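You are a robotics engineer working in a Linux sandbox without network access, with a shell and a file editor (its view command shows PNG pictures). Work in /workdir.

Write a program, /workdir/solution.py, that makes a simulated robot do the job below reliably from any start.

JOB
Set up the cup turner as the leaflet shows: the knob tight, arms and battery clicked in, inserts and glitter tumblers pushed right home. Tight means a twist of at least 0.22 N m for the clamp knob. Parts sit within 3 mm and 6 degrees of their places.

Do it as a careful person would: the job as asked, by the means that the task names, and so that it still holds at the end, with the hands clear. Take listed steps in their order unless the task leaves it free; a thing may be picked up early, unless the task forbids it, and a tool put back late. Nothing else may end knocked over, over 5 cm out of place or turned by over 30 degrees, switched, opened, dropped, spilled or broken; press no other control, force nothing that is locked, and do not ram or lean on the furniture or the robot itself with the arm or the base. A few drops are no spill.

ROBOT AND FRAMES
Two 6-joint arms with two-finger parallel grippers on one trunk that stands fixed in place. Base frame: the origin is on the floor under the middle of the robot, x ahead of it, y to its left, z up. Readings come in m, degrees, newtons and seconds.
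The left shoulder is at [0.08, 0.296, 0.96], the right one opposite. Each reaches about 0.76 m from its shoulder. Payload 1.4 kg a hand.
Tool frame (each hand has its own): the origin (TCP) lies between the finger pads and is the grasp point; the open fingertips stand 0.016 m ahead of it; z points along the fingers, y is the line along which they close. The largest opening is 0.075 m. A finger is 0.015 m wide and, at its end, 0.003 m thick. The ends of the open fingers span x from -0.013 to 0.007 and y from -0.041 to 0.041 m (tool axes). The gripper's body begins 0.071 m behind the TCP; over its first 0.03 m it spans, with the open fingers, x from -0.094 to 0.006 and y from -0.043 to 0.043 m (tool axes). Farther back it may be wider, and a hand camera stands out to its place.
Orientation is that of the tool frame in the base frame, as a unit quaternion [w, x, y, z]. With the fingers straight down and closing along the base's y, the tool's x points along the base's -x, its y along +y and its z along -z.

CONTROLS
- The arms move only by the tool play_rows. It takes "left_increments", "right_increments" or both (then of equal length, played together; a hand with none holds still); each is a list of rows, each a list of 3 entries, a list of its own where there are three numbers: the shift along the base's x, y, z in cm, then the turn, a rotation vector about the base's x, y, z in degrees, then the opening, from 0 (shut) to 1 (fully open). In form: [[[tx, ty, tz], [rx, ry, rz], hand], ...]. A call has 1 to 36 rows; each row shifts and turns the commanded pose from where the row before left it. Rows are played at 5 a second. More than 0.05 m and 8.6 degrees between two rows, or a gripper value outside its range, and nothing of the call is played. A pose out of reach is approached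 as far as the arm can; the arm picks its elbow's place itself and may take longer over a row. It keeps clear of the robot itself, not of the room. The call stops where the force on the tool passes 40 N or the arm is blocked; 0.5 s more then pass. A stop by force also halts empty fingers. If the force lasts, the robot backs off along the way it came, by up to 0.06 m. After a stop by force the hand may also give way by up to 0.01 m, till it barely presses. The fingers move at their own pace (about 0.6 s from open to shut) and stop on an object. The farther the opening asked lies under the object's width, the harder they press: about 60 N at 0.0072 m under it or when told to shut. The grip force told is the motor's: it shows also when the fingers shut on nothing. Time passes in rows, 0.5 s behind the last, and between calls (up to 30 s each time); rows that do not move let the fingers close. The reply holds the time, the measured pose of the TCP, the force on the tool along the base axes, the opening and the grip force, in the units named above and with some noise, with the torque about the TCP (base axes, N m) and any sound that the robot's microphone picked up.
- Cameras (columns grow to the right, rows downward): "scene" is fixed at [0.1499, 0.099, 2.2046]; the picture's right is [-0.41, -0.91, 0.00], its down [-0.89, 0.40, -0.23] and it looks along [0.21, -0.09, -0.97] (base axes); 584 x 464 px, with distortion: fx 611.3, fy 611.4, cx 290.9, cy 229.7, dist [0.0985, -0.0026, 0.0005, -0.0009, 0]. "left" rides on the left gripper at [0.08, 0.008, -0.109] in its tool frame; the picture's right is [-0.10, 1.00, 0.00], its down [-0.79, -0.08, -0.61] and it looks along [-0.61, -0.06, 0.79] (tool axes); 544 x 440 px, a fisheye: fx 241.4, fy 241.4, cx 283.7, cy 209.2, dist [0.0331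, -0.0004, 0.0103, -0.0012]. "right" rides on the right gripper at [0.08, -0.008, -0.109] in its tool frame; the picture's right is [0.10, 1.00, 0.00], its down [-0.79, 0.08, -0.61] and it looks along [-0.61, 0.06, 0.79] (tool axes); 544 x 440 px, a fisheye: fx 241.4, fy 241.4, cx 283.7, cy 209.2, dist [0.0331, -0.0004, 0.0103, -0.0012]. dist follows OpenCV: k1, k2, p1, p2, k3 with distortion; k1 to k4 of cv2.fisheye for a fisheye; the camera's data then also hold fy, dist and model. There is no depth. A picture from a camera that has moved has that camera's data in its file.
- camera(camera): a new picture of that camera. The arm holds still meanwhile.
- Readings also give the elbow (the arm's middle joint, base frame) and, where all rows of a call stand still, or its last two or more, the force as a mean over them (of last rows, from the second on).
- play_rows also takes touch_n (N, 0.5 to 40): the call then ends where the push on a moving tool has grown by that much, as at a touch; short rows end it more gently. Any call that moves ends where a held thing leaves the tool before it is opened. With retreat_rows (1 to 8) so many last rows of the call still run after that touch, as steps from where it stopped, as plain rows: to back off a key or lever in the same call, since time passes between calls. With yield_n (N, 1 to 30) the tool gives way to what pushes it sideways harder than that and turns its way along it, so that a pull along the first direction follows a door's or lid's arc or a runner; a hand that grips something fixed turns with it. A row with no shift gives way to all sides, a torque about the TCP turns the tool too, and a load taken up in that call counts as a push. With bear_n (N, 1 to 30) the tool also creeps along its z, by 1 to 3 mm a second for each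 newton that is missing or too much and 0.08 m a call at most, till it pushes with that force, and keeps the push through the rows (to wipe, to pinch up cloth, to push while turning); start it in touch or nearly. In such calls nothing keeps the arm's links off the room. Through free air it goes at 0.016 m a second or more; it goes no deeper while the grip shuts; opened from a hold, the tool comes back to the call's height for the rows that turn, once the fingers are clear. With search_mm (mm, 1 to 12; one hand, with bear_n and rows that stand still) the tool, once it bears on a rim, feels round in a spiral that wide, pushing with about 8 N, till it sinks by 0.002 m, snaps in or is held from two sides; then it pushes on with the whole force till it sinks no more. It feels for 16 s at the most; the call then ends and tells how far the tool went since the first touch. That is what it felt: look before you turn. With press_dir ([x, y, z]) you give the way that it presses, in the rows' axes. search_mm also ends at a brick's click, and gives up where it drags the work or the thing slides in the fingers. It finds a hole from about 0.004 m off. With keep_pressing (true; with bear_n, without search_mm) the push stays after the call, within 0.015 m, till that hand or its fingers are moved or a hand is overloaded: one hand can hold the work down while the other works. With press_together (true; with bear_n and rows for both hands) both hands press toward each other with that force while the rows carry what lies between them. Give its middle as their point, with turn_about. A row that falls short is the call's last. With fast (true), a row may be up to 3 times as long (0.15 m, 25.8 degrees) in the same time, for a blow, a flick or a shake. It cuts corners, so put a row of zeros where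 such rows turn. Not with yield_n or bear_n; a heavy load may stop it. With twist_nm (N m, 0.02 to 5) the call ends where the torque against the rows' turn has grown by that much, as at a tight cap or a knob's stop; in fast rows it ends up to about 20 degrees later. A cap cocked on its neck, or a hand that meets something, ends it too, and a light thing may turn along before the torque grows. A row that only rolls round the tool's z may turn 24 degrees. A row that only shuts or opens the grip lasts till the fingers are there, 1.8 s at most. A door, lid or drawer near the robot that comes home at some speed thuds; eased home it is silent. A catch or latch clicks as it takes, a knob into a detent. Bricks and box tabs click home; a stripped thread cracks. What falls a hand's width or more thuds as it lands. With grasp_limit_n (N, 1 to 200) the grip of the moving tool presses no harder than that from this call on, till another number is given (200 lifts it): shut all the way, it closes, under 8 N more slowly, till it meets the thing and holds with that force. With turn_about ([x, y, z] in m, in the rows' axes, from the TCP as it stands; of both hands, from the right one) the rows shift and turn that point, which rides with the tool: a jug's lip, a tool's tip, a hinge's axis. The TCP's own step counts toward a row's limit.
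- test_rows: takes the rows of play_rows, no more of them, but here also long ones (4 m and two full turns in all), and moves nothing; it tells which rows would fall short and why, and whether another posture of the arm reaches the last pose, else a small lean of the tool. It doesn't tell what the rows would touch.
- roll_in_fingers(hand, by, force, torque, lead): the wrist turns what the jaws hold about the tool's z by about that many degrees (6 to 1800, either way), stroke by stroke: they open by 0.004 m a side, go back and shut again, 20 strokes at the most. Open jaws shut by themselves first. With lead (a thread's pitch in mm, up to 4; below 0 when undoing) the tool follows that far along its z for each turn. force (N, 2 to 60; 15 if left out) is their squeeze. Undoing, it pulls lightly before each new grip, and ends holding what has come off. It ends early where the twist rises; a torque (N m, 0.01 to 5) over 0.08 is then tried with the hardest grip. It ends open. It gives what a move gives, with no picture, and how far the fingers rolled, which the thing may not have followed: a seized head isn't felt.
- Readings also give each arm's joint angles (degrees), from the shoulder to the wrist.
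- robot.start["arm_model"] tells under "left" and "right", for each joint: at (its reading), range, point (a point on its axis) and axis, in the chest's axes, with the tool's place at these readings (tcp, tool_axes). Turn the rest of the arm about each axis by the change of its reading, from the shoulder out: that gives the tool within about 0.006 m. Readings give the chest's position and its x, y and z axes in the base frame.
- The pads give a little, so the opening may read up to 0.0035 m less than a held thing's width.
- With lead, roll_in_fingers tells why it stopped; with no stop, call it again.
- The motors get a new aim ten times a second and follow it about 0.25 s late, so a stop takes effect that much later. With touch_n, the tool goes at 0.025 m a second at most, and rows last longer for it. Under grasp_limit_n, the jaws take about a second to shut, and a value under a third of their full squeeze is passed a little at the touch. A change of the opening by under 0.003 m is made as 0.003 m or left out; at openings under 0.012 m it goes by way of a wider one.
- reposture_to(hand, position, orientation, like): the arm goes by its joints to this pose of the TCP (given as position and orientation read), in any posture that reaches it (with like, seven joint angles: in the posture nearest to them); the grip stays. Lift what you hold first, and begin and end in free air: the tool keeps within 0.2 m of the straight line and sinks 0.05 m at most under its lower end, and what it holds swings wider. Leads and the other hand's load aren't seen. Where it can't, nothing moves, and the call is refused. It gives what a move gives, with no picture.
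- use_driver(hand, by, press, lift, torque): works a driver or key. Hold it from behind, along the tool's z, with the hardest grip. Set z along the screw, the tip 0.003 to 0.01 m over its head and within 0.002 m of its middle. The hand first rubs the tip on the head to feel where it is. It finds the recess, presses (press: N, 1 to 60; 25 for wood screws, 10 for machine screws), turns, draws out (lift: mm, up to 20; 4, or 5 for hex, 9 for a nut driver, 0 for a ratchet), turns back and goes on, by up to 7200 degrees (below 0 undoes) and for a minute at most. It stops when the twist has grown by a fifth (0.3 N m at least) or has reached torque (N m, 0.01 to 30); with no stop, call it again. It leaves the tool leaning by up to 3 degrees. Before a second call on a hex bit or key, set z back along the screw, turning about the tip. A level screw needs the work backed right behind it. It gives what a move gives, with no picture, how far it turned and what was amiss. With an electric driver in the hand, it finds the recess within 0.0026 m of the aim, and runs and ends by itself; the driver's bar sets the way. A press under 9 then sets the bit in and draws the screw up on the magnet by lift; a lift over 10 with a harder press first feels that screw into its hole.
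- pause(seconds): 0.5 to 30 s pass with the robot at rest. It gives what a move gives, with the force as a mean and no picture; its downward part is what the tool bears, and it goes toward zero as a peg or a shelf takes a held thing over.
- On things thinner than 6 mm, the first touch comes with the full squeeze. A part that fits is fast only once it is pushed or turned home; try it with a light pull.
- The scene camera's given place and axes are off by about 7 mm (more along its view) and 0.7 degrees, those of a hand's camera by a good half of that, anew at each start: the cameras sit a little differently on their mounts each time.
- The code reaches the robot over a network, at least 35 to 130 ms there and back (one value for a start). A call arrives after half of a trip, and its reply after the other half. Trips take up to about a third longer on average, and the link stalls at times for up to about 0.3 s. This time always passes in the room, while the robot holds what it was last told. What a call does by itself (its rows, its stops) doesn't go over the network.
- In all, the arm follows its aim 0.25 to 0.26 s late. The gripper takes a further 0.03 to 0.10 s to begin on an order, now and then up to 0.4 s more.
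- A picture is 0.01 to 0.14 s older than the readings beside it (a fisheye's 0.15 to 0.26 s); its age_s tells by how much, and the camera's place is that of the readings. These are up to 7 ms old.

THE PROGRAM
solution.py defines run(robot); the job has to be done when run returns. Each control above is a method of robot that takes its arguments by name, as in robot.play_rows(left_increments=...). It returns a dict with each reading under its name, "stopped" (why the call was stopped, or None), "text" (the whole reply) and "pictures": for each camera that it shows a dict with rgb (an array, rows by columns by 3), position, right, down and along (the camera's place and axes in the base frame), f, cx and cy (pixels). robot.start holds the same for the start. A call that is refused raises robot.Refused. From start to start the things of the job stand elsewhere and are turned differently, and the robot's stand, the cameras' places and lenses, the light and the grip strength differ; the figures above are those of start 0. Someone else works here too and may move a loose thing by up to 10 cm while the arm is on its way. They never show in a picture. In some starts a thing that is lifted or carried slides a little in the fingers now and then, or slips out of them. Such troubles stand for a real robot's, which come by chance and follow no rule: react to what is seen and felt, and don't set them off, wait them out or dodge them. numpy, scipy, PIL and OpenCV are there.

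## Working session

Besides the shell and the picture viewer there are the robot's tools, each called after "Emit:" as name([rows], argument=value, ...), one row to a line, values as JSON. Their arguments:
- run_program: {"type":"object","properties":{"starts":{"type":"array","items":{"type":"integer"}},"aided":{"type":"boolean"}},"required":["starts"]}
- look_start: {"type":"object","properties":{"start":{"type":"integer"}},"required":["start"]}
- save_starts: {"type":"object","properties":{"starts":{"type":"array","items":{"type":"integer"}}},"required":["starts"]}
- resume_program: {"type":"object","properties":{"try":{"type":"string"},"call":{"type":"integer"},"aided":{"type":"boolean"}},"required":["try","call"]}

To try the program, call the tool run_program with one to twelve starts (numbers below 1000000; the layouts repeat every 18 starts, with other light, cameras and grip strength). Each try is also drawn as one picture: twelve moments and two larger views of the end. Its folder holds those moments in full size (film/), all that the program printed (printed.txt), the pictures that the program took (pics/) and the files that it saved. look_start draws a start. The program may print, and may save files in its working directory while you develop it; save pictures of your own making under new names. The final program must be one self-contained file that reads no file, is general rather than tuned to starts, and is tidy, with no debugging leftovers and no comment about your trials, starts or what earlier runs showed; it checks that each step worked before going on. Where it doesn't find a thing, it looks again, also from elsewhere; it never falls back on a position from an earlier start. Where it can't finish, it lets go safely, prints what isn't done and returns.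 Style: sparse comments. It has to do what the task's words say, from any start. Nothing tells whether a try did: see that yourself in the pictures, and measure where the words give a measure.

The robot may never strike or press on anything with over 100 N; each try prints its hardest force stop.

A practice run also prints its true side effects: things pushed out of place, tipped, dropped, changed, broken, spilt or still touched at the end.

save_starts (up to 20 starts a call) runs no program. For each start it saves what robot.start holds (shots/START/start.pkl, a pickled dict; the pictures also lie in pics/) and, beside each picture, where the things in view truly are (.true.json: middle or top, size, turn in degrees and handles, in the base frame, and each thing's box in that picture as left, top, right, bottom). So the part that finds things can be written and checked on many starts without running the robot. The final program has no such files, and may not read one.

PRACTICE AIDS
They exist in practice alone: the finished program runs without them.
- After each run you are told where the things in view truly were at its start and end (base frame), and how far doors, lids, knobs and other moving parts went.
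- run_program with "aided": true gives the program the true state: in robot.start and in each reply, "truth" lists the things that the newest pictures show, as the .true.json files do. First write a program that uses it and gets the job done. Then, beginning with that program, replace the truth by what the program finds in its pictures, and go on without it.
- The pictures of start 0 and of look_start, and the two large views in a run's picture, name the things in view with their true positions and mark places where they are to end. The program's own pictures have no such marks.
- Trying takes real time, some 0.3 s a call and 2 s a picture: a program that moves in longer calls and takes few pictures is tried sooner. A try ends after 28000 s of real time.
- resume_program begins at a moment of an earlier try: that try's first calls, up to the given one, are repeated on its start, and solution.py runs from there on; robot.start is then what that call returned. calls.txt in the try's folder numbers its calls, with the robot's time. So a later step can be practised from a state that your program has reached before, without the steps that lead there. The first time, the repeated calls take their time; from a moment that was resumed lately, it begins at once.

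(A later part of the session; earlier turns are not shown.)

```bash
cd /workdir; for k in 272 274 277; do echo == $k; grep "^SHOVE\|^DRAG\|^PRESS\|^SITS\|^TROUBLE\|^HOME\|^SLID b\|^PUT\|^END" runs/040_start$k/log.txt | cut -c1-130 | grep -v "motor\|HOME.*\(bar\|knob\)" | head -70;  done
```

```text
== 272
SHOVE True
DRAG left t19/y1 8 [26.2 27.2 0.3|0.1 0.2 20.1]
DRAGGED [17.2 25.8 -0.1|0.0 0.3 16.9]
DRAG left t19/y18 6 [20.0 20.0 0.0|0.0 0.3 -0.0]
DRAGGED [20.8 19.3 -0.4|0.1 0.2 3.1]
SITS clamp bar 0.83 offsets 0.6 0.3 0.2 True False
SHOVE True
DRAG left t39/y-84 7 [41.1 19.8 0.5|0.0 0.2 -12.8]
DRAGGED [33.6 20.7 0.6|0.1 0.4 -4.4]
SITS clamp knob 0.66 offsets 5.5 0.3 0.8 True False
SITS clamp knob 0.57 offsets -0.8 0.3 1.0 True True
SHOVE True
DRAG left t39/y-94 8 [52.2 21.7 0.4|0.1 0.3 15.9]
DRAGGED [46.6 25.2 0.5|0.0 0.3 9.7]
DRAG left t29/y-80 11 [-10.0 20.0 0.0|0.0 0.3 -0.0]
DRAGGED [-2.5 22.8 0.3|0.0 0.3 4.4]
SITS left drip pan 0.65 offsets 0.8 2.8 1.5 True False
PRESS left t0/y-90
SITS left drip pan 0.34 offsets -0.0 3.9 2.8 False True
SITS left drip pan 0.58 offsets 3.4 3.5 3.2 True False
PRESS left t0/y-90
SITS left drip pan 0.45 offsets -0.4 2.5 1.0 True True
HOME left drip pan
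SITS right drip pan 0.62 offsets 2.1 0.9 1.9 True False
PRESS left t0/y-90
SITS right drip pan 0.58 offsets -1.0 0.8 0.6 True True
HOME right drip pan
SITS left arm 0.66 offsets 5.5 0.6 0.9 True False
PRESS right t52/y78 t0/y75 [66.5 68.3 120.0|102.1 -148.2 0.1]
SITS left arm 0.72 offsets 0.5 0.8 0.8 True True
HOME left arm
SITS right arm 0.63 offsets 4.6 0.6 1.0 True False
PRESS right t52/y78 t14/y-90 [66.3 -27.1 121.7|122.8 111.0 -6.7]
SITS right arm 0.77 offsets 0.5 1.2 1.1 True True
HOME right arm
SHOVE True
DRAG left t29/y-85 8 [17.4 23.5 0.1|0.0 -0.1 24.3]
DRAGGED [10.4 26.8 0.2|0.0 0.0 15.9]
DRAG left t19/y-74 7 [-0.0 40.0 0.0|0.0 0.0 -0.0]
DRAGGED [4.8 39.0 0.2|0.1 0.0 6.0]
TROUBLE battery the right hand was held up (out of reach)
PUT battery [-65.0 -160.0 15.0|-85.3 -34.0 34.0] t19/y-44
SLID battery travel 10.8 offsets 1.1 4.9 3.5 True
TROUBLE battery the right hand was held up (out of reach)
SLID battery travel 3.2 offsets -20.6 2.5 1.0 True
SITS battery 0.67 offsets 0.8 0.8 0.6 True False
PRESS right t0/y-75
SITS battery 0.72 offsets -1.3 0.4 1.5 True False
PRESS right t0/y-75
SITS battery 0.77 offsets -1.7 0.2 1.4 True False
PRESS right t0/y-75
SITS battery 0.71 offsets -1.3 0.4 1.4 True False
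PRESS right t0/y-75
SITS battery 0.65 offsets -1.4 0.4 1.4 True True
HOME battery
END cpu 418 calls 985
== 274
SHOVE True
DRAG left t19/y0 8 [34.8 2.0 0.2|0.2 0.2 19.9]
DRAGGED [22.9 -0.7 -0.2|0.0 0.2 14.9]
DRAG left t19/y14 9 [-10.0 0.0 0.0|-0.0 0.2 -0.0]
DRAGGED [-7.7 0.2 -0.4|0.1 0.2 1.8]
SITS clamp bar 0.77 offsets -0.4 1.3 1.3 True False
SHOVE True
DRAG left t21/y92 7 [12.6 0.5 0.5|0.1 0.2 -14.3]
DRAGGED [8.6 0.0 0.6|0.1 0.2 -7.0]
SITS clamp knob 0.75 offsets 4.5 0.2 1.1 True False
SITS clamp knob 0.72 offsets -1.3 0.2 0.5 True True
SHOVE True
DRAG left t29/y81 8 [28.8 -0.2 0.1|0.2 0.2 12.9]
DRAGGED [19.8 4.1 0.4|0.2 0.2 4.0]
SITS left drip pan 0.61 offsets 3.4 3.6 2.4 True False
PRESS left t0/y-90
SITS left drip pan 0.52 offsets 0.5 2.6 0.7 True True
HOME left drip pan
SITS right drip pan 0.48 offsets 3.0 1.6 0.8 True False
PRESS left t0/y-90
SITS right drip pan 0.53 offsets -1.5 0.0 0.7 True True
HOME right drip pan
SITS left arm 0.62 offsets 5.7 0.8 1.0 True False
PRESS right t52/y18 t0/y90 [66.4 68.3 120.0|122.7 -131.6 0.2]
SITS left arm 0.60 offsets 2.2 0.9 0.7 True True
HOME left arm
SITS right arm 0.61 offsets 6.8 0.6 1.0 True False
PRESS right t52/y18 t14/y-75 [66.1 -27.1 121.7|105.1 127.3 -3.8]
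SITS right arm 0.56 offsets 2.0 0.9 0.7 True True
HOME right arm
SHOVE True
DRAG left t30/y-88 8 [39.2 5.5 0.1|0.1 -0.1 23.7]
DRAGGED [31.9 7.4 0.2|0.2 0.1 16.7]
DRAG left t29/y-75 13 [-10.0 -40.0 0.0|0.2 0.1 -0.0]
DRAGGED [1.9 -34.4 -0.0|0.1 0.1 9.5]
PUT battery [-85.0 -360.0 15.0|-41.7 100.9 -100.9] t20/y44
PUT battery [115.0 -200.0 21.0|0.0 0.0 -15.0] t45/y74
TROUBLE battery the right hand was held up (stopped in row 3 (right hand): the force on the tool passed its limit at 40 N (the rea
SITS battery 0.40 offsets 4.4 1.2 1.6 True False
PRESS right t19/y29
SITS battery 0.48 offsets 6.4 0.7 2.4 True False
PRESS right t19/y29
SITS battery 0.48 offsets 6.5 0.4 2.2 True False
PRESS right t19/y29
SITS battery 0.47 offsets 6.4 0.4 2.0 True False
PRESS right t19/y29
SITS battery 0.49 offsets 4.5 1.8 2.4 True True
PRESS right t19/y29
SITS battery 0.48 offsets 4.8 1.4 2.4 True True
PRESS right t19/y29
SITS battery 0.50 offsets 4.7 1.3 2.5 True True
PRESS right t19/y29
SITS battery 0.49 offsets 4.6 1.2 2.4 True True
PRESS right t19/y29
SITS battery 0.50 offsets 4.9 0.8 2.1 True True
PRESS right t19/y29
SITS battery 0.50 offsets 4.8 1.0 2.2 True True
PRESS right t19/y29
SITS battery 0.50 offsets 4.6 0.9 2.3 True True
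PRESS right t19/y29
SITS battery 0.52 offsets 3.9 1.6 2.3 True True
PRESS right t19/y29
SITS battery 0.50 offsets 4.2 0.9 2.4 True True
PRESS right t19/y29
SITS battery 0.50 offsets 4.2 0.9 2.3 True True
PRESS right t19/y29
SITS battery 0.51 offsets 4.1 1.0 2.4 True True
PRESS right t19/y29
SITS battery 0.50 offsets 4.0 1.0 2.7 True True
PRESS right t19/y29
== 277
SHOVE True
DRAG left t29/y1 8 [34.9 0.6 0.0|0.2 0.1 20.0]
DRAGGED [22.0 -2.7 -0.5|0.1 0.1 14.0]
DRAG left t19/y15 5 [20.0 0.0 0.0|0.0 0.1 -0.0]
DRAGGED [22.4 -1.2 -0.7|0.1 0.1 4.0]
SITS clamp bar 0.86 offsets 2.7 0.8 0.8 True False
SHOVE True
DRAG left t30/y95 5 [42.5 -1.9 -0.1|0.0 0.2 -4.0]
DRAGGED [29.1 0.1 -1.0|0.1 0.3 0.9]
SITS clamp knob 0.64 offsets 5.0 0.1 0.6 True False
SITS clamp knob 0.60 offsets -0.7 0.0 1.1 True True
SHOVE True
DRAG left t39/y-90 8 [49.6 0.1 -0.5|0.2 0.2 21.2]
DRAGGED [32.8 3.6 -0.3|-0.2 0.2 7.2]
DRAG left t30/y-83 11 [-30.0 -10.0 0.0|-0.2 0.2 0.0]
DRAGGED [-32.1 -1.8 -0.1|-0.1 0.2 -3.0]
SITS left drip pan 0.60 offsets 1.4 2.7 1.4 True False
PRESS left t0/y59
SITS left drip pan 0.56 offsets 0.3 2.7 1.0 True True
HOME left drip pan
SITS right drip pan 0.39 offsets 7.4 3.7 1.0 False False
SITS right drip pan 0.54 offsets 2.5 0.8 0.6 True False
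PRESS left t0/y-90
SITS right drip pan 0.44 offsets 2.8 3.6 0.8 False True
SITS right drip pan 0.57 offsets 2.6 1.1 1.5 True False
PRESS left t0/y-90
SITS right drip pan 0.44 offsets -1.8 0.6 0.6 True True
HOME right drip pan
SITS left arm 0.65 offsets 6.6 0.8 1.2 True False
PRESS right t52/y71 t0/y90 [66.4 68.3 120.0|129.1 -125.3 0.1]
SITS left arm 0.70 offsets 0.8 0.5 0.4 True True
HOME left arm
TROUBLE right arm the arm fell from the left hand
SITS right arm 0.67 offsets 4.6 0.5 0.9 True False
PRESS right t52/y71 t14/y-75 [66.0 -27.2 121.7|98.6 132.3 -2.6]
SITS right arm 0.72 offsets 1.0 0.9 0.5 True True
HOME right arm
SHOVE True
DRAG left t19/y-94 8 [-12.8 -1.1 -0.3|0.1 -0.0 16.5]
DRAGGED [-30.9 8.2 -0.4|-0.2 0.2 3.6]
PUT battery [-85.0 -180.0 15.0|-81.4 -45.4 45.4] t19/y60
SLID battery travel 9.7 offsets 9.6 6.6 3.6 True
TROUBLE battery the battery didn't go in
SLID battery travel 10.2 offsets 10.1 5.2 3.3 True
TROUBLE battery the battery didn't go in
SLID battery travel 8.0 offsets -1.0 1.0 7.1 True
SITS battery 0.36 offsets 3.1 1.0 0.7 True True
PRESS left t19/y-29
SITS battery 0.73 offsets -1.9 0.5 1.0 True True
HOME battery
END cpu 413 calls 965
```

```bash
cd /workdir; for k in 272 274 277; do echo == $k; awk '/^SITS.*drip pan/{print prev; print} /sought pan/{prev=$0}' runs/040_start$k/log.txt | cut -c1-140; done; n=$(grep -n "^PRESS left t0/y59" runs/040_start277/log.txt | head -1 | cut -d: -f1); sed -n "$n,+36p" runs/040_start277/log.txt | grep -v "^ look" | cut -c1-130
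```

```text
== 272
   sought pan q0.65 moved [2.4 -0.1 -0.7|-0.0 -1.5 -0.1] true(base) [-36.2  67.1  28. ] err [ 1.9  0.8 -1.3] t2
SITS left drip pan 0.65 offsets 0.8 2.8 1.5 True False
   sought pan q0.46 moved [1.0 -0.6 1.4|-0.4 -0.6 -0.5] true(base) [-36.2  67.1  28. ] err [ 0.7 -0.6 -2.7] t2
SITS left drip pan 0.34 offsets -0.0 3.9 2.8 False True
   sought pan q0.58 moved [0.5 -3.4 1.5|-2.7 -0.7 -1.8] true(base) [-31.8  70.7  28. ] err [-0.5  0.7  1.3] t4
SITS left drip pan 0.58 offsets 3.4 3.5 3.2 True False
   sought pan q0.45 moved [0.0 -2.7 -3.8|-0.6 0.6 -0.6] true(base) [-31.8  70.7  28. ] err [ 0.1 -0.3 -2.5] t4
SITS left drip pan 0.45 offsets -0.4 2.5 1.0 True True
   sought pan q0.62 moved [-0.8 0.2 2.0|-1.2 1.4 -0.2] true(base) [-33.1 -27.7  25. ] err [ 0.7 -0.   3. ] t0
SITS right drip pan 0.62 offsets 2.1 0.9 1.9 True False
   sought pan q0.58 moved [-1.1 -0.8 -3.2|0.6 0.2 -0.1] true(base) [-33.1 -27.7  25. ] err [ 0.8 -0.3 -0.1] t0
SITS right drip pan 0.58 offsets -1.0 0.8 0.6 True True
== 274
   sought pan q0.61 moved [-3.3 0.4 1.2|-0.2 2.4 -0.1] true(base) [-35.3  68.6  27. ] err [ 0.2 -0.5  2.3] t2
SITS left drip pan 0.61 offsets 3.4 3.6 2.4 True False
   sought pan q0.52 moved [-2.5 -0.1 -1.7|-0.0 0.7 0.3] true(base) [-35.3  68.6  27. ] err [ 1.2 -0.7 -0.6] t2
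SITS left drip pan 0.52 offsets 0.5 2.6 0.7 True True
   sought pan q0.48 moved [-1.1 0.2 0.2|-0.1 0.8 -0.2] true(base) [-32.  -27.8  25. ] err [-0.8  0.8  3.9] t0
SITS right drip pan 0.48 offsets 3.0 1.6 0.8 True False
   sought pan q0.53 moved [0.1 -0.5 -3.9|0.6 0.0 -0.3] true(base) [-32.  -27.8  25. ] err [ 0.5 -0.1 -0.6] t0
SITS right drip pan 0.53 offsets -1.5 0.0 0.7 True True
== 277
   sought pan q0.60 moved [-2.3 0.8 -0.3|0.7 1.2 0.2] true(base) [-34.2  68.4  27. ] err [0.1 0.1 0.3] t2
SITS left drip pan 0.60 offsets 1.4 2.7 1.4 True False
   sought pan q0.56 moved [-2.7 0.3 -0.6|-0.7 0.4 -0.7] true(base) [-34.2  69.4  27. ] err [ 0.1 -0.4 -0.8] t2
SITS left drip pan 0.56 offsets 0.3 2.7 1.0 True True
   sought pan q0.39 moved [-1.9 2.9 3.0|0.6 0.4 0.5] true(base) [-27.6 -21.5  29. ] err [-5.9 -3.4  4.3] t0
SITS right drip pan 0.39 offsets 7.4 3.7 1.0 False False
   sought pan q0.54 moved [-0.6 -1.0 0.5|0.1 0.6 -0.1] true(base) [-31.  -28.1  25. ] err [-1.1 -0.5  3.4] t0
SITS right drip pan 0.54 offsets 2.5 0.8 0.6 True False
   sought pan q0.44 moved [1.9 2.6 0.3|-0.3 -0.6 0.4] true(base) [-31.  -28.1  25. ] err [1.5 3.1 3.7] t0
SITS right drip pan 0.44 offsets 2.8 3.6 0.8 False True
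   sought pan q0.57 moved [-0.9 -0.7 -0.3|1.2 0.7 -0.4] true(base) [-31.  -28.1  25. ] err [-1.5 -0.3  3.5] t0
SITS right drip pan 0.57 offsets 2.6 1.1 1.5 True False
   sought pan q0.44 moved [0.2 -0.7 -4.4|0.0 0.1 -0.4] true(base) [-31.  -28.1  25. ] err [-0.4 -0.5 -0.9] t0
SITS right drip pan 0.44 offsets -1.8 0.6 0.6 True True
PRESS left t0/y59
  #440 t772 play l 10  [396.8 169.7 802.2] F [-3.6 -0.2  0.3] M [0.03, -0.01, -0.03] w8.8 g0  
   sought base q0.60 moved [0.4 0.4 0.0|-0.0 -0.0 0.2] err [-13.3  -0.6   1. ] y-91.0 t0
  #442 t774 play l 1  [396.9 169.6 795.1] F [ 5.1 -1.  -1.5] M [0.0, -0.01, 0.07] w8.8 g0  
  #443 t775 play l 1  [396.8 169.7 791.1] F [-0.7 -0.1  1.2] M [0.07, -0.01, -0.01] w8.8 g0  
  #444 t776 play l 1  [397.2 169.1 787.8] F [-2.6  0.1  1.4] M [0.04, 0.0, 0.03] w8.8 g0  
  #445 t777 play l 1  [397.2 169.3 787.7] F [ 0.1 -0.7  1.9] M [0.07, 0.01, 0.02] w8.8 g0  
    push 0.1/2.5/2
  #446 t778 play l 1  [397.1 170.  787.2] F [ 2.6 -1.1  3.4] M [0.08, 0.01, -0.01] w8.8 g0  
    push 0.6/4.3/4
  #447 t778 play l 1  [396.9 170.2 786.9] F [ 3.1 -1.2  6.7] M [0.06, 0.07, 0.02] w8.8 g0  
    push 0.9/6.5/7
  #448 t781 play l 11  [396.8 169.3 787.2] F [ 4.6 -1.5  6.3] M [0.01, 0.15, -0.02] w8.8 g0  
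    circle 0.6/7.0
  #449 t784 play l 11  [396.5 169.3 787.3] F [ 4.  -0.1  5.7] M [0.0, 0.1, -0.02] w8.8 g0  
    circle 0.5/7.2
  #450 t786 play l 5  [396.  173.3 817.7] F [ 0.   0.  -1.7] M [-0.02, -0.03, 0.02] w8.8 g0  
   sought base q0.61 moved [-0.3 -0.7 0.0|0.0 0.0 -0.1] err [-13.6  -1.3   1. ] y-91.0 t0
   sought pan q0.56 moved [-2.7 0.3 -0.6|-0.7 0.4 -0.7] true(base) [-34.2  69.4  27. ] err [ 0.1 -0.4 -0.8] t2
SITS left drip pan 0.56 offsets 0.3 2.7 1.0 True True
HOME left drip pan
TIME left drip pan 785.6
TRUTH mounted [432.0 102.0 748.0|0.0 0.0 -1.0] base [ 0.  0. 59.] y0 t0; motor [54. 68. 63.] y0 t90; pan [-34.  69.  27.] y-180 t2
PLAN pan 6.4 [('right', 't49/y-1', '[-7.7 0.0 10.9|0.0 130.0 0.0]', 0.008)]
  #454 t791 play l 12  [274.4 483.9 998.9] F [-0.6 -1.1 -2.8] M [0.05, -0.04, 0.05] w8.8 g0  
  #456 t795 play r 14  [ 643.3 -234.8  823.3] F [-1.8 -0.1 -0.2] M [-0.03, 0.02, -0.03] w73.6 g0  
   sought pan q0.53 moved [0.3 -2.2 1.1|1.0 0.4 1.6] err [-10.5   0.   -0.2] y152.0 t9
  relocate pan 1 stayed 1.35 found 1.33 [-0.7 -0.0 0.3|0.9 -0.2 0.1]
  #458 t800 play r 3  [ 647.5 -233.2  810.2] F [-9.5  1.4  0.3] M [-0.01, -0.03, -0.03] w73.6 g0  
  #459 t801 play r 3  [ 648.8 -232.5  798.1] F [-10.4   1.3   0.3] M [0.0, -0.01, -0.09] w73.6 g0  
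  #460 t802 play r 1  [ 644.2 -233.1  782. ] F [11.1 -0.8 -1.6] M [-0.03, 0.1, -0.01] w73.6 g0  
   sought pan q0.46 moved [0.4 0.5 0.1|-0.4 0.0 -0.0] err [-10.    0.2   0.1] y152.0 t9
  #462 t804 play r 1  [ 649.3 -234.2  783.7] F [-8.2  0.9 -0.5] M [0.02, 0.01, 0.03] w73.6 g0  
```

```bash
cd /workdir; n=$(grep -n "^CORNER" runs/040_start274/log.txt | tail -1 | cut -d: -f1); sed -n "$((n-14)),+85p" runs/040_start274/log.txt | grep -v "^ look\|sought base" | cut -c1-170
```

```text
  relocate battery 1 stayed 1.35 found 1.27 [-1.6 -0.5 0.9|-1.3 1.0 -0.6]
  #742 t1217 play r 3  [556.3 -80.5 825.2] F [ 4.7  2.7 -0.1] M [-0.05, 0.07, 0.03] w46.4 g0  
  #743 t1218 play r 3  [556.8 -81.7 809.5] F [-0.7 -1.8  2.1] M [-0.03, 0.03, 0.03] w46.4 g0  
  #744 t1219 play r 1  [557.2 -79.5 799.1] F [-5.3 -4.1  2.5] M [-0.02, 0.06, 0.04] w46.4 g0  
   sought battery q0.52 moved [-1.3 -0.1 -0.1|-0.4 -0.1 0.6] err [-5.7 -0.4 -1.4] y-106.0 t0
  #746 t1221 play r 1  [556.2 -79.3 791.8] F [1.2 0.5 1.7] M [0.01, 0.06, 0.01] w46.4 g0  
  #747 t1222 play r 1  [556.  -78.6 787.4] F [0.5 0.1 0.6] M [0.02, 0.05, 0.02] w46.4 g0  
  #748 t1222 play r 1  [555.5 -80.1 785.3] F [ 1.1  0.7 -1.3] M [0.0, -0.01, -0.01] w46.4 g0  
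  #749 t1224 play r 1  [555.7 -80.9 785.1] F [-3.7 -2.5  1.2] M [0.02, -0.06, 0.0] w29.5 g51  
GRIP battery 29.5 of 30.0 [0.5 -1.5 0.7|0.1 -0.2 -0.1]
  #750 t1225 play r 5  [554.5 -81.1 831.3] F [ 0.7  0.7 -2.6] M [0.05, -0.04, -0.01] w29.5 g51  
   held q0.61 moved [0.4 0.2 1.5|0.2 0.6 -0.1] err [-5.5 -0.5  0.7] y-106.0 t1
CORNER [ 1 -1  0] 60
  #753 t1228 play r 6  [514.6   3.4 861.6] F [ 2.6  2.1 -2.3] M [0.04, 0.02, -0.07] w29.5 g51  
   held q0.63 moved [-0.0 -0.0 0.1|0.0 0.0 0.0] true(base) [ 56.8 -95.1  94. ] err [ 1.7 -1.   0. ] t10
  #755 t1231 play r 4  [516.6   5.4 841.6] F [-0.2 -0.4  0.5] M [-0.03, 0.0, -0.01] w29.5 g51  
   held q0.55 moved [-0.1 -0.0 -0.2|-0.1 -0.4 -0.0] true(base) [ 60.1 -93.6  74. ] err [ 0.9 -0.8  0.4] t9
  #757 t1233 play r 1  [517.4   6.7 835.6] F [-4.3 -4.3 -0.2] M [-0.01, 0.05, -0.03] w29.5 g51  
  #758 t1234 play r 1  [519.2   7.4 833.9] F [-1.5 -1.   0. ] M [-0.03, 0.01, 0.03] w29.5 g52  
  #759 t1235 play r 1  [517.6   7.4 830.4] F [-2.9 -2.6  0.6] M [0.03, -0.02, 0.0] w29.5 g50  
   held q0.46 moved [-2.2 -0.1 -4.8|-0.3 4.2 -0.0] true(base) [ 60.4 -91.6  63. ] err [-0.7 -0.5 -4.5] t10
  #761 t1238 play r 1  [517.9   5.9 829.9] F [ 6.6  3.2 -2.2] M [0.0, 0.08, 0.01] w29.5 g50  
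  #762 t1239 play r 1  [518.5   7.  830.2] F [-2.9 -2.2 -2.5] M [0.03, -0.04, 0.01] w29.5 g51  
  #763 t1240 play r 1  [518.3   7.5 829. ] F [ 7.4  4.2 -1.5] M [-0.03, 0.1, 0.09] w29.5 g51  
  #764 t1240 play r 1  [518.5   6.6 828.7] F [ 2.9  2.8 -1. ] M [0.03, 0.04, 0.0] w29.5 g51  
LINED battery [-0.9 -0.1 0.4|-0.2 -0.1 0.1] t39/y4
  #765 t1242 play r 4  [520.1   6.4 822.7] F [-2.4 -0.5  1.6] M [-0.06, 0.09, -0.02] w29.5 g51  
  stage (6, 2, 5) [1.0 -0.9 12.1|6.1 6.2 -0.1]
  #766 t1244 play r 6  [530.8   1.5 824.4] F [-3.8 -2.8 -1.2] M [0.03, -0.06, 0.02] w29.5 g51  
  stage (6, -6, 5) [10.7 -7.1 13.7|6.4 5.9 -0.1]
  #767 t1245 play r 5  [527.3   2.5 819.3] F [ 4.2  2.2 -1.9] M [0.03, 0.06, 0.04] w29.5 g50  
  stage (3, -6, 5) [8.2 -6.7 8.9|3.5 3.3 0.1]
  #768 t1247 play r 5  [524.7   5.1 818.4] F [ 7.4  6.  -3.3] M [-0.01, 0.13, -0.02] w29.5 g52  
  stage (0, -5, 6) [7.2 -4.8 8.4|0.4 -0.4 0.1]
  #769 t1248 play r 3  [522.8   7.5 817.8] F [3.5 2.  1.3] M [-0.12, 0.15, -0.01] w29.5 g51  
  stage (0, -2.5, 8) [5.8 -2.2 7.8|0.3 -0.6 0.2]
  #770 t1249 play r 3  [519.7   9.7 816.4] F [3.5 1.6 0.5] M [-0.1, 0.07, 0.01] w29.5 g51  
  stage (0, 0, 9) [3.1 0.4 6.4|0.2 -0.3 0.2]
  #771 t1250 play r 3  [522.1  10.7 814.9] F [-3.4 -3.2  4.4] M [-0.07, 0.06, 0.04] w29.5 g50  
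    push 1.6/1.9/6
  #772 t1252 play r 4  [521.5  10.7 814.1] F [-3.9 -3.8  3.9] M [-0.01, -0.16, -0.01] w29.5 g51  
    push 2.4/4.2/7
  #773 t1253 play r 4  [521.6   9.2 813.8] F [-1.6 -1.2  4.8] M [-0.09, -0.18, -0.02] w29.5 g51  
    push 2.6/6.7/5
  #774 t1255 play r 4  [520.4   9.7 812.8] F [-0.2 -0.7  6.2] M [-0.13, -0.14, -0.03] w29.5 g51  
    push 3.6/8.9/6
  #775 t1258 play r 11  [520.7   9.2 813.1] F [2.6 2.3 7.7] M [-0.14, -0.14, 0.0] w29.5 g51  
    circle 3.3/9.0
  #776 t1260 play r 11  [520.8   8.9 812.9] F [3.6 2.3 6.5] M [-0.2, -0.18, -0.08] w29.5 g52  
    circle 3.5/9.0
  #777 t1263 play r 11  [519.9   8.8 812.8] F [0.4 2.7 8.9] M [-0.15, -0.12, -0.04] w29.5 g51  
    circle 3.5/8.9
  #778 t1264 play r 3  [519.9   8.4 811. ] F [-5.6 -2.6 17.2] M [-0.16, -0.06, -0.07] w29.5 g51  
    push 5.3/10.8/18
  #779 t1266 play r 4  [519.5   8.4 810. ] F [-6.6 -2.5 17.8] M [-0.04, -0.18, 0.07] w29.5 g51  
    push 6.3/13.0/19
  #780 t1267 play r 4  [518.6   7.7 809.1] F [-4.1 -1.5 18.5] M [0.06, -0.18, 0.09] w29.5 g50  
    push 7.1/15.3/19
  #781 t1268 play r 4  [518.6   7.5 808.1] F [-7.1 -2.3 21. ] M [-0.03, -0.38, -0.07] w29.5 g51  
    push 8.0/17.5/22
  #782 t1270 play r 4  [517.7   7.5 807.2] F [-5.8 -1.7 22.8] M [-0.16, -0.3, -0.01] w29.5 g51  
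    push 9.0/19.7/24
  #783 t1271 play r 4  [515.8   6.1 803.8] F [-5.7 -3.6 24.7] M [0.01, -0.33, 0.01] w29.5 g51  
    push 12.2/20.9/26
  #784 t1272 play r 3  [515.1   5.5 799. ] F [-7.6 -3.3 26.7] M [0.02, -0.44, -0.1] w29.5 g51  
    push 16.9/21.5/28
  #785 t1274 play r 3  [526.    9.4 812.6] F [-7.9 -5.2 10.9] M [0.0, 0.02, 0.04] w29.5 g51 stopped in row 3 (right hand): the force on the tool passed its limit at 40 N 
TROUBLE battery the right hand was held up (stopped in row 3 (right hand): the force on the tool passed its limit at 40 N (the readings are from after the stop); the comm
  #786 t1275 play r 1  [526.    9.6 812.7] F [-7.5 -4.9 11.4] M [0.04, 0.0, 0.07] w29.5 g51  
  #787 t1276 play r 1  [518.    6.3 800.5] F [0.3 0.6 1.2] M [0.0, -0.12, -0.02] w40.3 g0  
  #788 t1278 play r 6  [516.5   5.1 845.8] F [-1.3 -0.1 -1.9] M [0.02, -0.04, -0.05] w40.3 g0  
STRAYED right [18.8 -5.0 3.5|0.6 3.5 -0.9]
  #789 t1278 repo r 0 {'hand': 'right', 'position': [0.52, 0.01, 0.85], 'orientation': [0.38, -0.04, 0.92, 0.06], 'like': [37.2, 40.6, 0.0, 89.3, 8.1, 107.8, 26.0]} [516.
  #792 t1282 play r 10  [411.1  33.1 925.3] F [-4.  -3.7 -2.5] M [0.04, -0.02, -0.04] w74.9 g0  
  relocate base 1 stayed 1.17 found 1.32 [0.5 0.5 -0.8|-0.1 0.0 -0.1]
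```

```bash
cd /workdir; grep -n "sought battery\|^PLAN bat\|^PUT bat\|^GRIP bat\|relocate battery" runs/040_start274/log.txt | cut -c1-210 | head -24; n=$(grep -n "^PRESS right t19/y29" runs/040_start274/log.txt | head -1 | cut -d: -f1); sed -n "$((n+5)),+30p" runs/040_start274/log.txt | grep -v "^ look\|sought base" | cut -c1-120 | paste - - | cut -c1-170; ls runs/040_start274/ | grep "^v0[78]" | tr '\n' ' '
```

```text
1046:PLAN battery 18.8 [('right', 't19/y44', '[3.4 -13.4 0.0|-89.0 -15.7 15.7]', 0.008), ('right', 't50/y75', '[0.0 -11.7 13.4|-97.5 97.5 45.5]', 0.008), ('right', 't39/y9', '[-6.4 0.0 16.7|0.0 140.0 0.0]', 0.0
1050:   sought battery q0.47 moved [-2.2 0.0 -3.5|0.5 1.7 0.1] err [-4.6  0.1 -1.8] y6.0 t90
1051:  relocate battery 1 stayed 1.36 found 1.26 [1.8 -1.7 0.2|0.4 -0.9 -0.6]
1056:   sought battery q0.37 moved [-1.3 -0.5 0.1|-0.6 -0.5 0.2] err [-2.1  0.7 -2.5] y6.0 t90
1061:GRIP battery 42.1 of 42.0 [-0.6 -0.2 -0.5|0.2 -0.4 0.2]
1065:PUT battery [-85.0 -360.0 15.0|-41.7 100.9 -100.9] t20/y44
1077:   sought battery q0.51 moved [4.1 0.8 0.3|0.1 -1.9 0.2] err [-7.5  0.1 -0.8] y-78.0 t90
1078:  relocate battery 1 stayed 1.40 found 1.37 [0.8 -0.8 -0.1|-0.1 -0.1 -0.3]
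1079:PLAN battery 12.7 [('right', 't50/y75', '[0.0 -11.7 13.4|-97.5 97.5 45.5]', 0.008), ('right', 't39/y9', '[-6.4 0.0 16.7|0.0 140.0 0.0]', 0.008)]
1082:   sought battery q0.44 moved [1.2 0.0 -1.4|0.4 0.5 0.1] err [-9.   0.5 -1.3] y-78.0 t90
1083:  relocate battery 1 stayed 1.39 found 1.36 [0.2 -1.4 -0.1|-0.6 0.1 -0.4]
1088:   sought battery q0.37 moved [-0.4 0.1 0.1|0.8 -0.2 0.2] err [-7.9  0.3 -1.8] y-78.0 t90
1093:GRIP battery 43.6 of 44.0 [-0.1 -0.2 -0.1|-0.0 0.1 0.1]
1097:PUT battery [115.0 -200.0 21.0|0.0 0.0 -15.0] t45/y74
1109:   sought battery q0.67 moved [-0.4 -4.6 -0.7|1.8 -0.1 -0.6] err [-7.5 -1.  -0.7] y-106.0 t0
1110:  relocate battery 1 stayed 1.51 found 1.48 [0.1 -1.4 0.5|-1.0 -0.1 -0.5]
1111:PLAN battery 5.9 [('right', 't40/y9', '[-6.4 0.0 16.7|0.0 140.0 0.0]', 0.008)]
1114:   sought battery q0.52 moved [2.5 1.2 -0.4|-1.3 -1.0 -0.5] err [-4.7 -0.3 -1. ] y-106.0 t0
1115:  relocate battery 1 stayed 1.35 found 1.27 [-1.6 -0.5 0.9|-1.3 1.0 -0.6]
1120:   sought battery q0.52 moved [-1.3 -0.1 -0.1|-0.4 -0.1 0.6] err [-5.7 -0.4 -1.4] y-106.0 t0
1125:GRIP battery 29.5 of 30.0 [0.5 -1.5 0.7|0.1 -0.2 -0.1]
1202:   sought battery q0.40 moved [1.2 0.1 4.5|-1.0 -0.7 1.1] true(base) [ 66.1 -91.9  44. ] err [-2.7 -0.4 -1.2] t22
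1237:   sought battery q0.48 moved [0.3 -0.3 0.8|-0.5 -1.2 2.0] true(base) [ 66.1 -91.9  44. ] err [-3.4 -1.2  0.8] t21
1274:   sought battery q0.48 moved [0.2 0.2 0.1|-0.4 -0.9 2.0] true(base) [ 66.1 -91.9  44. ] err [-3.5 -1.   0.9] t21
  #799 t1297 play r 1  [521.5   7.6 840.7] F [-6.3 -3.5  0.5] M [0.01, 0.0, 0.01] w7.2 g0  	  #800 t1298 play r 1  [520.4   7.  836.6] F [10.7  6.7  1.6] M [0.01, 0.08, -
  #801 t1299 play r 3  [521.2   7.3 835.2] F [-6.1 -4.2  2.6] M [0.04, -0.03, 0.01] w7.2 g0  	    push 1.4/2.8/8
  #802 t1301 play r 4  [520.8   6.7 834.1] F [4.5 3.9 8.6] M [-0.04, -0.04, -0.01] w7.2 g0  	    push 2.5/5.9/10
  #803 t1302 play r 3  [520.5   6.9 833.2] F [ 2.8  2.1 12.2] M [-0.12, -0.01, 0.0] w7.2 g0  	    push 3.3/9.2/13
  #804 t1303 play r 3  [520.4   6.4 832.4] F [ 3.5  2.9 14.8] M [-0.17, 0.02, -0.05] w7.2 g0  	    push 4.1/12.5/15
  #805 t1304 play r 3  [520.4   5.5 831.1] F [-4.6 -2.8 16.9] M [-0.15, -0.1, 0.0] w7.2 g0  	    push 5.4/15.5/18
  #806 t1306 play r 3  [520.    5.  830.3] F [-0.8  0.3 21.1] M [-0.2, -0.08, -0.03] w7.2 g0  	    push 6.2/18.8/21
  #807 t1307 play r 3  [518.6   4.1 827.4] F [-0.1  0.6 24.4] M [-0.32, -0.1, -0.04] w6.8 g0  	    push 8.9/20.5/24
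  #808 t1308 play r 3  [518.4   3.9 826.1] F [-2.9  0.1 26.7] M [-0.29, -0.14, -0.1] w6.8 g0  	    push 10.2/23.3/27
  #809 t1309 play r 3  [516.7   2.9 822.5] F [-3.2 -0.9 26. ] M [-0.22, -0.22, -0.06] w7.2 g0  	    push 13.7/24.4/26
  #810 t1311 play r 3  [516.5   3.3 820.7] F [-5.5 -2.5 29.2] M [-0.28, -0.17, -0.03] w7.2 g0  	    push 15.5/26.8/30
  #811 t1312 play r 3  [516.1   2.2 819.2] F [-8.7 -2.8 33.9] M [-0.34, -0.29, -0.08] w6.8 g0  	    push 17.0/29.6/35
  #812 t1314 play r 9  [521.5   6.2 834.7] F [-6.5 -5.4  3.2] M [-0.13, -0.02, -0.03] w7.2 g0  	  #813 t1316 play r 5  [523.    6.4 866.2] F [-11.7  -7.2  -0.4] M [0.0, -
   sought battery q0.48 moved [0.3 -0.3 0.8|-0.5 -1.2 2.0] true(base) [ 66.1 -91.9  44. ] err [-3.4 -1.2  0.8] t21	SITS battery 0.48 offsets 6.4 0.7 2.4 True False
PRESS right t19/y29	
v0703.jpg v0706.jpg v0714.jpg v0717.jpg v0721.jpg v0727.jpg v0730.jpg v0738.jpg v0741.jpg v0745.jpg v0751.jpg v0754.jpg v0756.jpg v0760.jpg v0793.jpg v0794.jpg v0797.jpg v0814.jpg v0817.jpg v0835.jpg v0838.jpg v0856.jpg v0859.jpg v0878.jpg v0881.jpg v0898.jpg 
```

```bash
cd /workdir; for f in runs/040_start277 runs/040_start272 runs/039_start256 runs/039_start269 runs/039_start259; do echo == $f; n=$(grep -n "^CORNER" $f/log.txt | sed -n 3p | cut -d: -f1); tail -n +$n $f/log.txt | grep "^CORNER\|held q\|^LINED\|stage (6, -6\|stage (0, 0\|^SLID\|^TROUBLE\|hop\|snap\|click" | cut -c1-130 | head -30; done
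```

```text
== runs/040_start277
CORNER [ 1 -1  0] 39
   held q0.61 moved [0.1 0.5 0.2|0.1 0.1 -0.3] true(base) [ 52.9 -95.   81. ] err [-0.8  0.2 -1.7] t7
   held q0.46 moved [-0.1 0.5 -0.2|0.4 -0.0 0.5] true(base) [ 56.  -94.2  59. ] err [-0.7 -0.7 -1.2] t7
   held q0.48 moved [0.1 -0.4 0.0|-0.5 -0.0 -0.5] true(base) [ 62.2 -92.8  65. ] err [-0.7 -0.7 -1.6] t7
LINED battery [-1.2 -0.6 -0.5|-0.1 0.1 -0.1] t46/y-90
  stage (6, -6, 5) [10.3 -7.8 13.2|6.1 5.8 0.2]
  stage (0, 0, 9) [3.6 2.0 9.7|2.1 -0.8 0.6]
  hop False short 10.5
   held q0.44 moved [0.0 -0.3 0.1|0.2 -0.1 0.3] true(base) [ 69.3 -91.4  50. ] err [-0.9  1.  -2.1] t2
SLID battery travel 9.7 offsets 9.6 6.6 3.6 True
TROUBLE battery the battery didn't go in
CORNER [ 1 -1  0] 39
   held q0.64 moved [-0.0 0.3 -0.4|-1.5 0.0 -0.4] true(base) [ 62.1 -93.8  93. ] err [-1.3  0.7 -1.5] t7
   held q0.56 moved [0.0 -0.1 0.5|1.3 0.0 0.1] true(base) [ 63.1 -93.9  72. ] err [-1.2 -0.1 -0.8] t8
   held q0.52 moved [0.0 0.0 0.0|0.1 -0.0 0.0] true(base) [ 65.1 -94.   64. ] err [-1.   0.7 -0.8] t7
LINED battery [-0.7 -0.5 -0.8|-0.0 -0.1 -0.0] t46/y-90
  stage (6, -6, 5) [7.6 -6.6 13.4|6.3 6.0 0.4]
  stage (0, 0, 9) [3.1 2.3 10.2|1.5 -0.9 0.3]
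  hop False short 10.2
   held q0.56 moved [-0.0 -0.2 -0.1|-0.0 0.0 0.2] true(base) [ 68.4 -90.3  50. ] err [-1.6  0.1 -1.5] t2
SLID battery travel 10.2 offsets 10.1 5.2 3.3 True
TROUBLE battery the battery didn't go in
CORNER [ 1 -1  0] 39
   held q0.61 moved [0.0 0.2 -0.5|-1.4 0.0 -0.4] true(base) [ 62.  -94.8  94. ] err [-0.8  0.8 -0.1] t7
   held q0.51 moved [-0.1 0.0 0.3|0.9 0.0 0.2] true(base) [ 64.  -94.9  74. ] err [-2.8  0.7 -1.3] t7
   held q0.54 moved [0.1 -0.2 0.3|0.5 -0.0 -0.1] true(base) [ 65. -95.  65.] err [-2.   0.8 -0.1] t7
LINED battery [-0.8 -0.1 -1.3|-0.2 0.3 0.2] t46/y-90
  stage (6, -6, 5) [3.4 -4.3 11.4|6.8 7.1 0.6]
  stage (0, 0, 9) [-1.9 2.1 8.0|1.6 0.3 0.3]
  #945 t1530 play r 3  [493.3  27.1 800.2] F [ 2.5 -1.8 13.1] M [0.05, 0.17, 0.03] w43.5 g50  {'heard': 'snap'}
== runs/040_start272
CORNER [ 1 -1  0] 60
   held q0.47 moved [-0.1 -0.6 -1.4|-2.1 0.4 -0.1] true(base) [ 58.9 -94.9  93. ] err [0.1 2.2 0.5] t7
   held q0.57 moved [0.0 0.6 1.1|1.7 -0.3 0.1] true(base) [ 60.7 -96.1  72. ] err [0.7 4.  1.3] t6
   held q0.56 moved [0.1 -0.0 -0.3|-0.6 -0.4 0.0] true(base) [ 62.6 -97.4  62. ] err [0.7 3.6 1.3] t6
LINED battery [-0.1 -0.4 0.5|-0.1 0.0 -0.0] t55/y88
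  stage (6, -6, 5) [5.5 -5.3 14.7|7.0 6.7 0.3]
  stage (0, 0, 9) [-0.4 5.0 10.8|2.2 0.2 0.2]
  #852 t1391 play r 3  [493.  -56.2 789.1] F [-0.7 -2.4 28.7] M [0.23, 0.15, 0.42] w43.6 g52  {'heard': 'snap'}
  hop False short 5.8
   held q0.51 moved [0.1 -0.4 -0.3|-0.2 0.2 -0.1] true(base) [ 62.5 -90.3  39. ] err [0.1 2.6 0.5] t4
SLID battery travel 10.8 offsets 1.1 4.9 3.5 True
TROUBLE battery the right hand was held up (out of reach)
CORNER [-1  1  0] 60
   held q0.20 moved [-0.6 0.5 0.5|-0.6 0.5 -0.2] true(base) [ 62.5 -90.3  39. ] err [-0.  -4.6 45.8] t4
   held q0.04 moved [0.2 -0.1 -1.8|0.1 -0.3 0.1] true(base) [ 62.5 -90.3  39. ] err [ 1.3 -5.4 23.4] t4
   held q0.18 moved [-0.2 0.3 1.0|0.1 0.6 -0.1] true(base) [ 62.5 -90.3  39. ] err [-1.  -2.3 26.8] t4
LINED battery [-0.1 0.3 -0.9|-0.0 -0.3 0.1] t44/y104
  stage (6, -6, 5) [-7.6 7.7 9.8|-5.8 -6.0 0.3]
  stage (0, 0, 9) [-0.5 -0.3 3.2|-0.4 0.0 -0.5]
  hop False short -10.7
   held q0.45 moved [1.0 0.7 -3.9|-1.7 -0.5 0.1] true(base) [ 62.5 -90.3  39. ] err [ -0.5   0.2 -21.2] t3
SLID battery travel 3.2 offsets -20.6 2.5 1.0 True
== runs/039_start256
CORNER [ 1 -1  0] 60
   held q0.53 moved [0.1 -3.6 -1.8|-2.9 -0.2 -0.1] true(base) [ 59. -96.  98.] err [ 1.3  1.3 -2. ] t6
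   held q0.52 moved [-0.0 0.2 0.2|0.2 0.1 -0.0] true(base) [ 60. -92.  76.] err [ 1.6  1.4 -1.7] t6
   held q0.49 moved [-0.0 0.6 1.3|0.3 0.0 0.1] true(base) [ 60. -94.  64.] err [2.  2.4 0.3] t7
LINED battery [0.0 -0.1 1.3|-0.1 -0.0 0.1] t59/y79
  stage (6, -6, 5) [7.8 -3.7 13.5|7.3 5.9 0.6]
  stage (0, 0, 9) [6.0 5.4 10.0|2.1 -1.5 0.7]
  hop False short 10.1
   held q0.62 moved [-0.0 -0.6 -1.3|-0.4 0.1 -0.0] true(base) [ 68. -92.  49.] err [ 1.7  1.9 -0.7] t2
SLID battery travel 10.0 offsets 9.9 7.9 2.6 True
TROUBLE battery the battery didn't go in
CORNER [1 1 0] 60
   held q0.51 moved [-0.0 -0.1 -0.1|-0.1 -0.0 0.0] true(base) [ 57. -88.  99.] err [ 2.7 -1.1 -1.6] t10
   held q0.46 moved [0.1 0.6 1.4|0.4 -0.2 0.0] true(base) [ 59. -90.  76.] err [2.1 1.2 0.6] t10
   held q0.47 moved [-0.0 -0.6 -1.4|-0.4 0.1 -0.1] true(base) [ 61. -93.  62.] err [ 1.9 -0.1 -1.5] t10
LINED battery [-1.2 -0.5 -0.9|0.0 0.3 -0.0] t47/y81
  stage (6, -6, 5) [7.0 8.4 13.7|-5.6 6.8 -0.1]
  stage (0, 0, 9) [6.4 6.6 10.4|1.7 -1.6 0.3]
  hop False short 10.2
   held q0.64 moved [0.1 -0.2 0.0|-0.1 -0.1 0.0] true(base) [ 65. -88.  50.] err [ 2.   0.9 -0.6] t1
SLID battery travel 10.4 offsets 11.0 7.3 2.1 True
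TROUBLE battery the battery didn't go in
CORNER [1 1 0] 60
   held q0.50 moved [-0.1 0.2 0.0|0.2 0.3 0.0] true(base) [ 57. -88.  97.] err [ 1.8 -0.  -1.3] t10
   held q0.47 moved [0.1 -0.1 -0.1|-0.1 -0.2 -0.0] true(base) [ 59. -91.  75.] err [ 1.5  0.1 -1.3] t10
   held q0.47 moved [-0.0 0.1 0.1|0.0 0.1 -0.0] true(base) [ 61. -92.  65.] err [ 1.9  0.  -1.2] t10
LINED battery [-0.2 0.2 -0.0|0.1 0.1 -0.1] t48/y82
  stage (6, -6, 5) [4.0 6.9 13.2|-6.1 7.1 0.2]
  stage (0, 0, 9) [0.4 3.9 9.0|1.4 0.2 0.3]
  #1016 t1520 play r 4  [519.7  18.1 804. ] F [-3.  -2.1 11.5] M [0.18, 0.08, -0.02] w43.6 g51  {'heard': 'snap'}
== runs/039_start269
CORNER [ 1 -1  0] 52
   held q0.57 moved [0.2 0.3 0.4|0.1 0.0 -0.2] true(base) [ 59.4 -92.1  94. ] err [0.8 1.  1.8] t8
   held q0.57 moved [-0.0 -0.0 -0.0|-0.1 -0.0 -0.0] true(base) [ 59.4 -92.1  73. ] err [ 1.8 -0.4  0.5] t7
   held q0.53 moved [-0.0 -0.0 -0.0|-0.0 0.0 0.1] true(base) [ 61.4 -93.1  63. ] err [ 1.2  0.3 -0.2] t8
LINED battery [-0.6 -0.2 0.9|0.1 -0.1 -0.0] t57/y-97
  stage (6, -6, 5) [8.5 -6.9 15.1|7.3 6.5 0.3]
  stage (0, 0, 9) [3.9 2.2 11.2|2.3 -1.1 0.6]
  hop False short 12.6
   held q0.54 moved [0.0 0.0 -0.0|0.1 0.1 0.1] true(base) [ 64.4 -91.1  50. ] err [1.5 0.1 0.2] t2
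SLID battery travel 11.2 offsets 11.8 4.0 2.4 True
TROUBLE battery the battery didn't go in
CORNER [ 1 -1  0] 52
   held q0.55 moved [0.0 -0.0 -0.1|0.1 -0.0 -0.1] true(base) [ 59.4 -93.1  95. ] err [1.9 0.5 0.5] t7
   held q0.54 moved [0.0 -0.1 0.1|-0.2 -0.1 -0.1] true(base) [ 60.4 -93.1  72. ] err [ 1.4  0.3 -0.2] t7
   held q0.56 moved [-0.0 0.0 -0.0|-0.1 -0.0 0.1] true(base) [ 60.4 -92.1  63. ] err [1.3 0.  0.9] t8
LINED battery [0.1 0.7 0.0|0.2 -0.2 0.0] t57/y-97
  stage (6, -6, 5) [7.3 -6.9 15.3|7.2 6.6 0.2]
  stage (0, 0, 9) [3.7 1.9 11.5|2.2 -1.4 0.3]
  hop False short 12.1
   held q0.56 moved [-0.0 0.0 -0.1|0.1 0.1 0.1] true(base) [ 64.4 -91.1  50. ] err [ 1.3  0.4 -0.3] t2
SLID battery travel 11.5 offsets 11.3 4.0 2.8 True
TROUBLE battery the battery didn't go in
CORNER [ 1 -1  0] 52
   held q0.52 moved [-0.0 -0.0 0.0|0.0 -0.0 -0.0] true(base) [ 61.4 -93.1  96. ] err [1.6 0.1 0.3] t7
   held q0.52 moved [0.0 -0.1 0.1|-0.1 -0.0 -0.1] true(base) [ 60.4 -93.1  73. ] err [1.2 0.5 0.6] t7
   held q0.54 moved [-0.0 0.0 -0.1|-0.0 0.0 0.1] true(base) [ 60.4 -91.1  63. ] err [ 1.1 -0.3 -0.1] t8
LINED battery [-0.2 -0.3 1.0|-0.1 -0.2 0.1] t57/y-97
  stage (6, -6, 5) [6.4 -5.7 14.9|7.2 6.3 0.3]
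  stage (0, 0, 9) [0.3 1.7 8.8|2.0 -0.1 0.1]
  #980 t1552 play r 3  [ 483.1 -105.   793.8] F [-2.5 -0.8 14.6] M [-0.07, 0.0, -0.03] w43.3 g55  {'heard': 'snap'}
== runs/039_start259
CORNER [ 1 -1  0] 60
   held q0.60 moved [0.1 -2.6 -0.2|1.3 0.2 -0.2] true(base) [ 62.3 -99.1  99. ] err [ 1.8 -0.5 -0.6] t6
   held q0.56 moved [-0.0 0.6 0.4|0.2 -0.1 0.1] true(base) [ 63.3 -95.1  75. ] err [ 2.  -0.2  0.3] t6
   held q0.59 moved [0.0 0.1 0.1|0.4 -0.3 0.0] true(base) [ 61.4 -93.1  63. ] err [1.3 1.1 0.6] t6
LINED battery [0.4 -0.1 0.2|0.1 -0.1 -0.1] t54/y83
  stage (6, -6, 5) [7.6 -5.8 13.5|6.4 6.0 0.2]
  stage (0, 0, 9) [0.3 4.2 8.3|1.0 -0.1 0.6]
  hop False short 5.5
   held q0.59 moved [-0.0 -0.7 -0.3|-0.3 0.2 -0.1] true(base) [ 62.4 -90.1  42. ] err [ 0.8 -0.3  0.2] t6
SLID battery travel 8.3 offsets 3.8 2.4 1.9 True
  #837 t1228 play l 4  [541.3  13.7 823.6] F [-1.  -0.6 18.4] M [0.04, 0.02, -0.04] w7.7 g0  {'heard': 'snap'}
```

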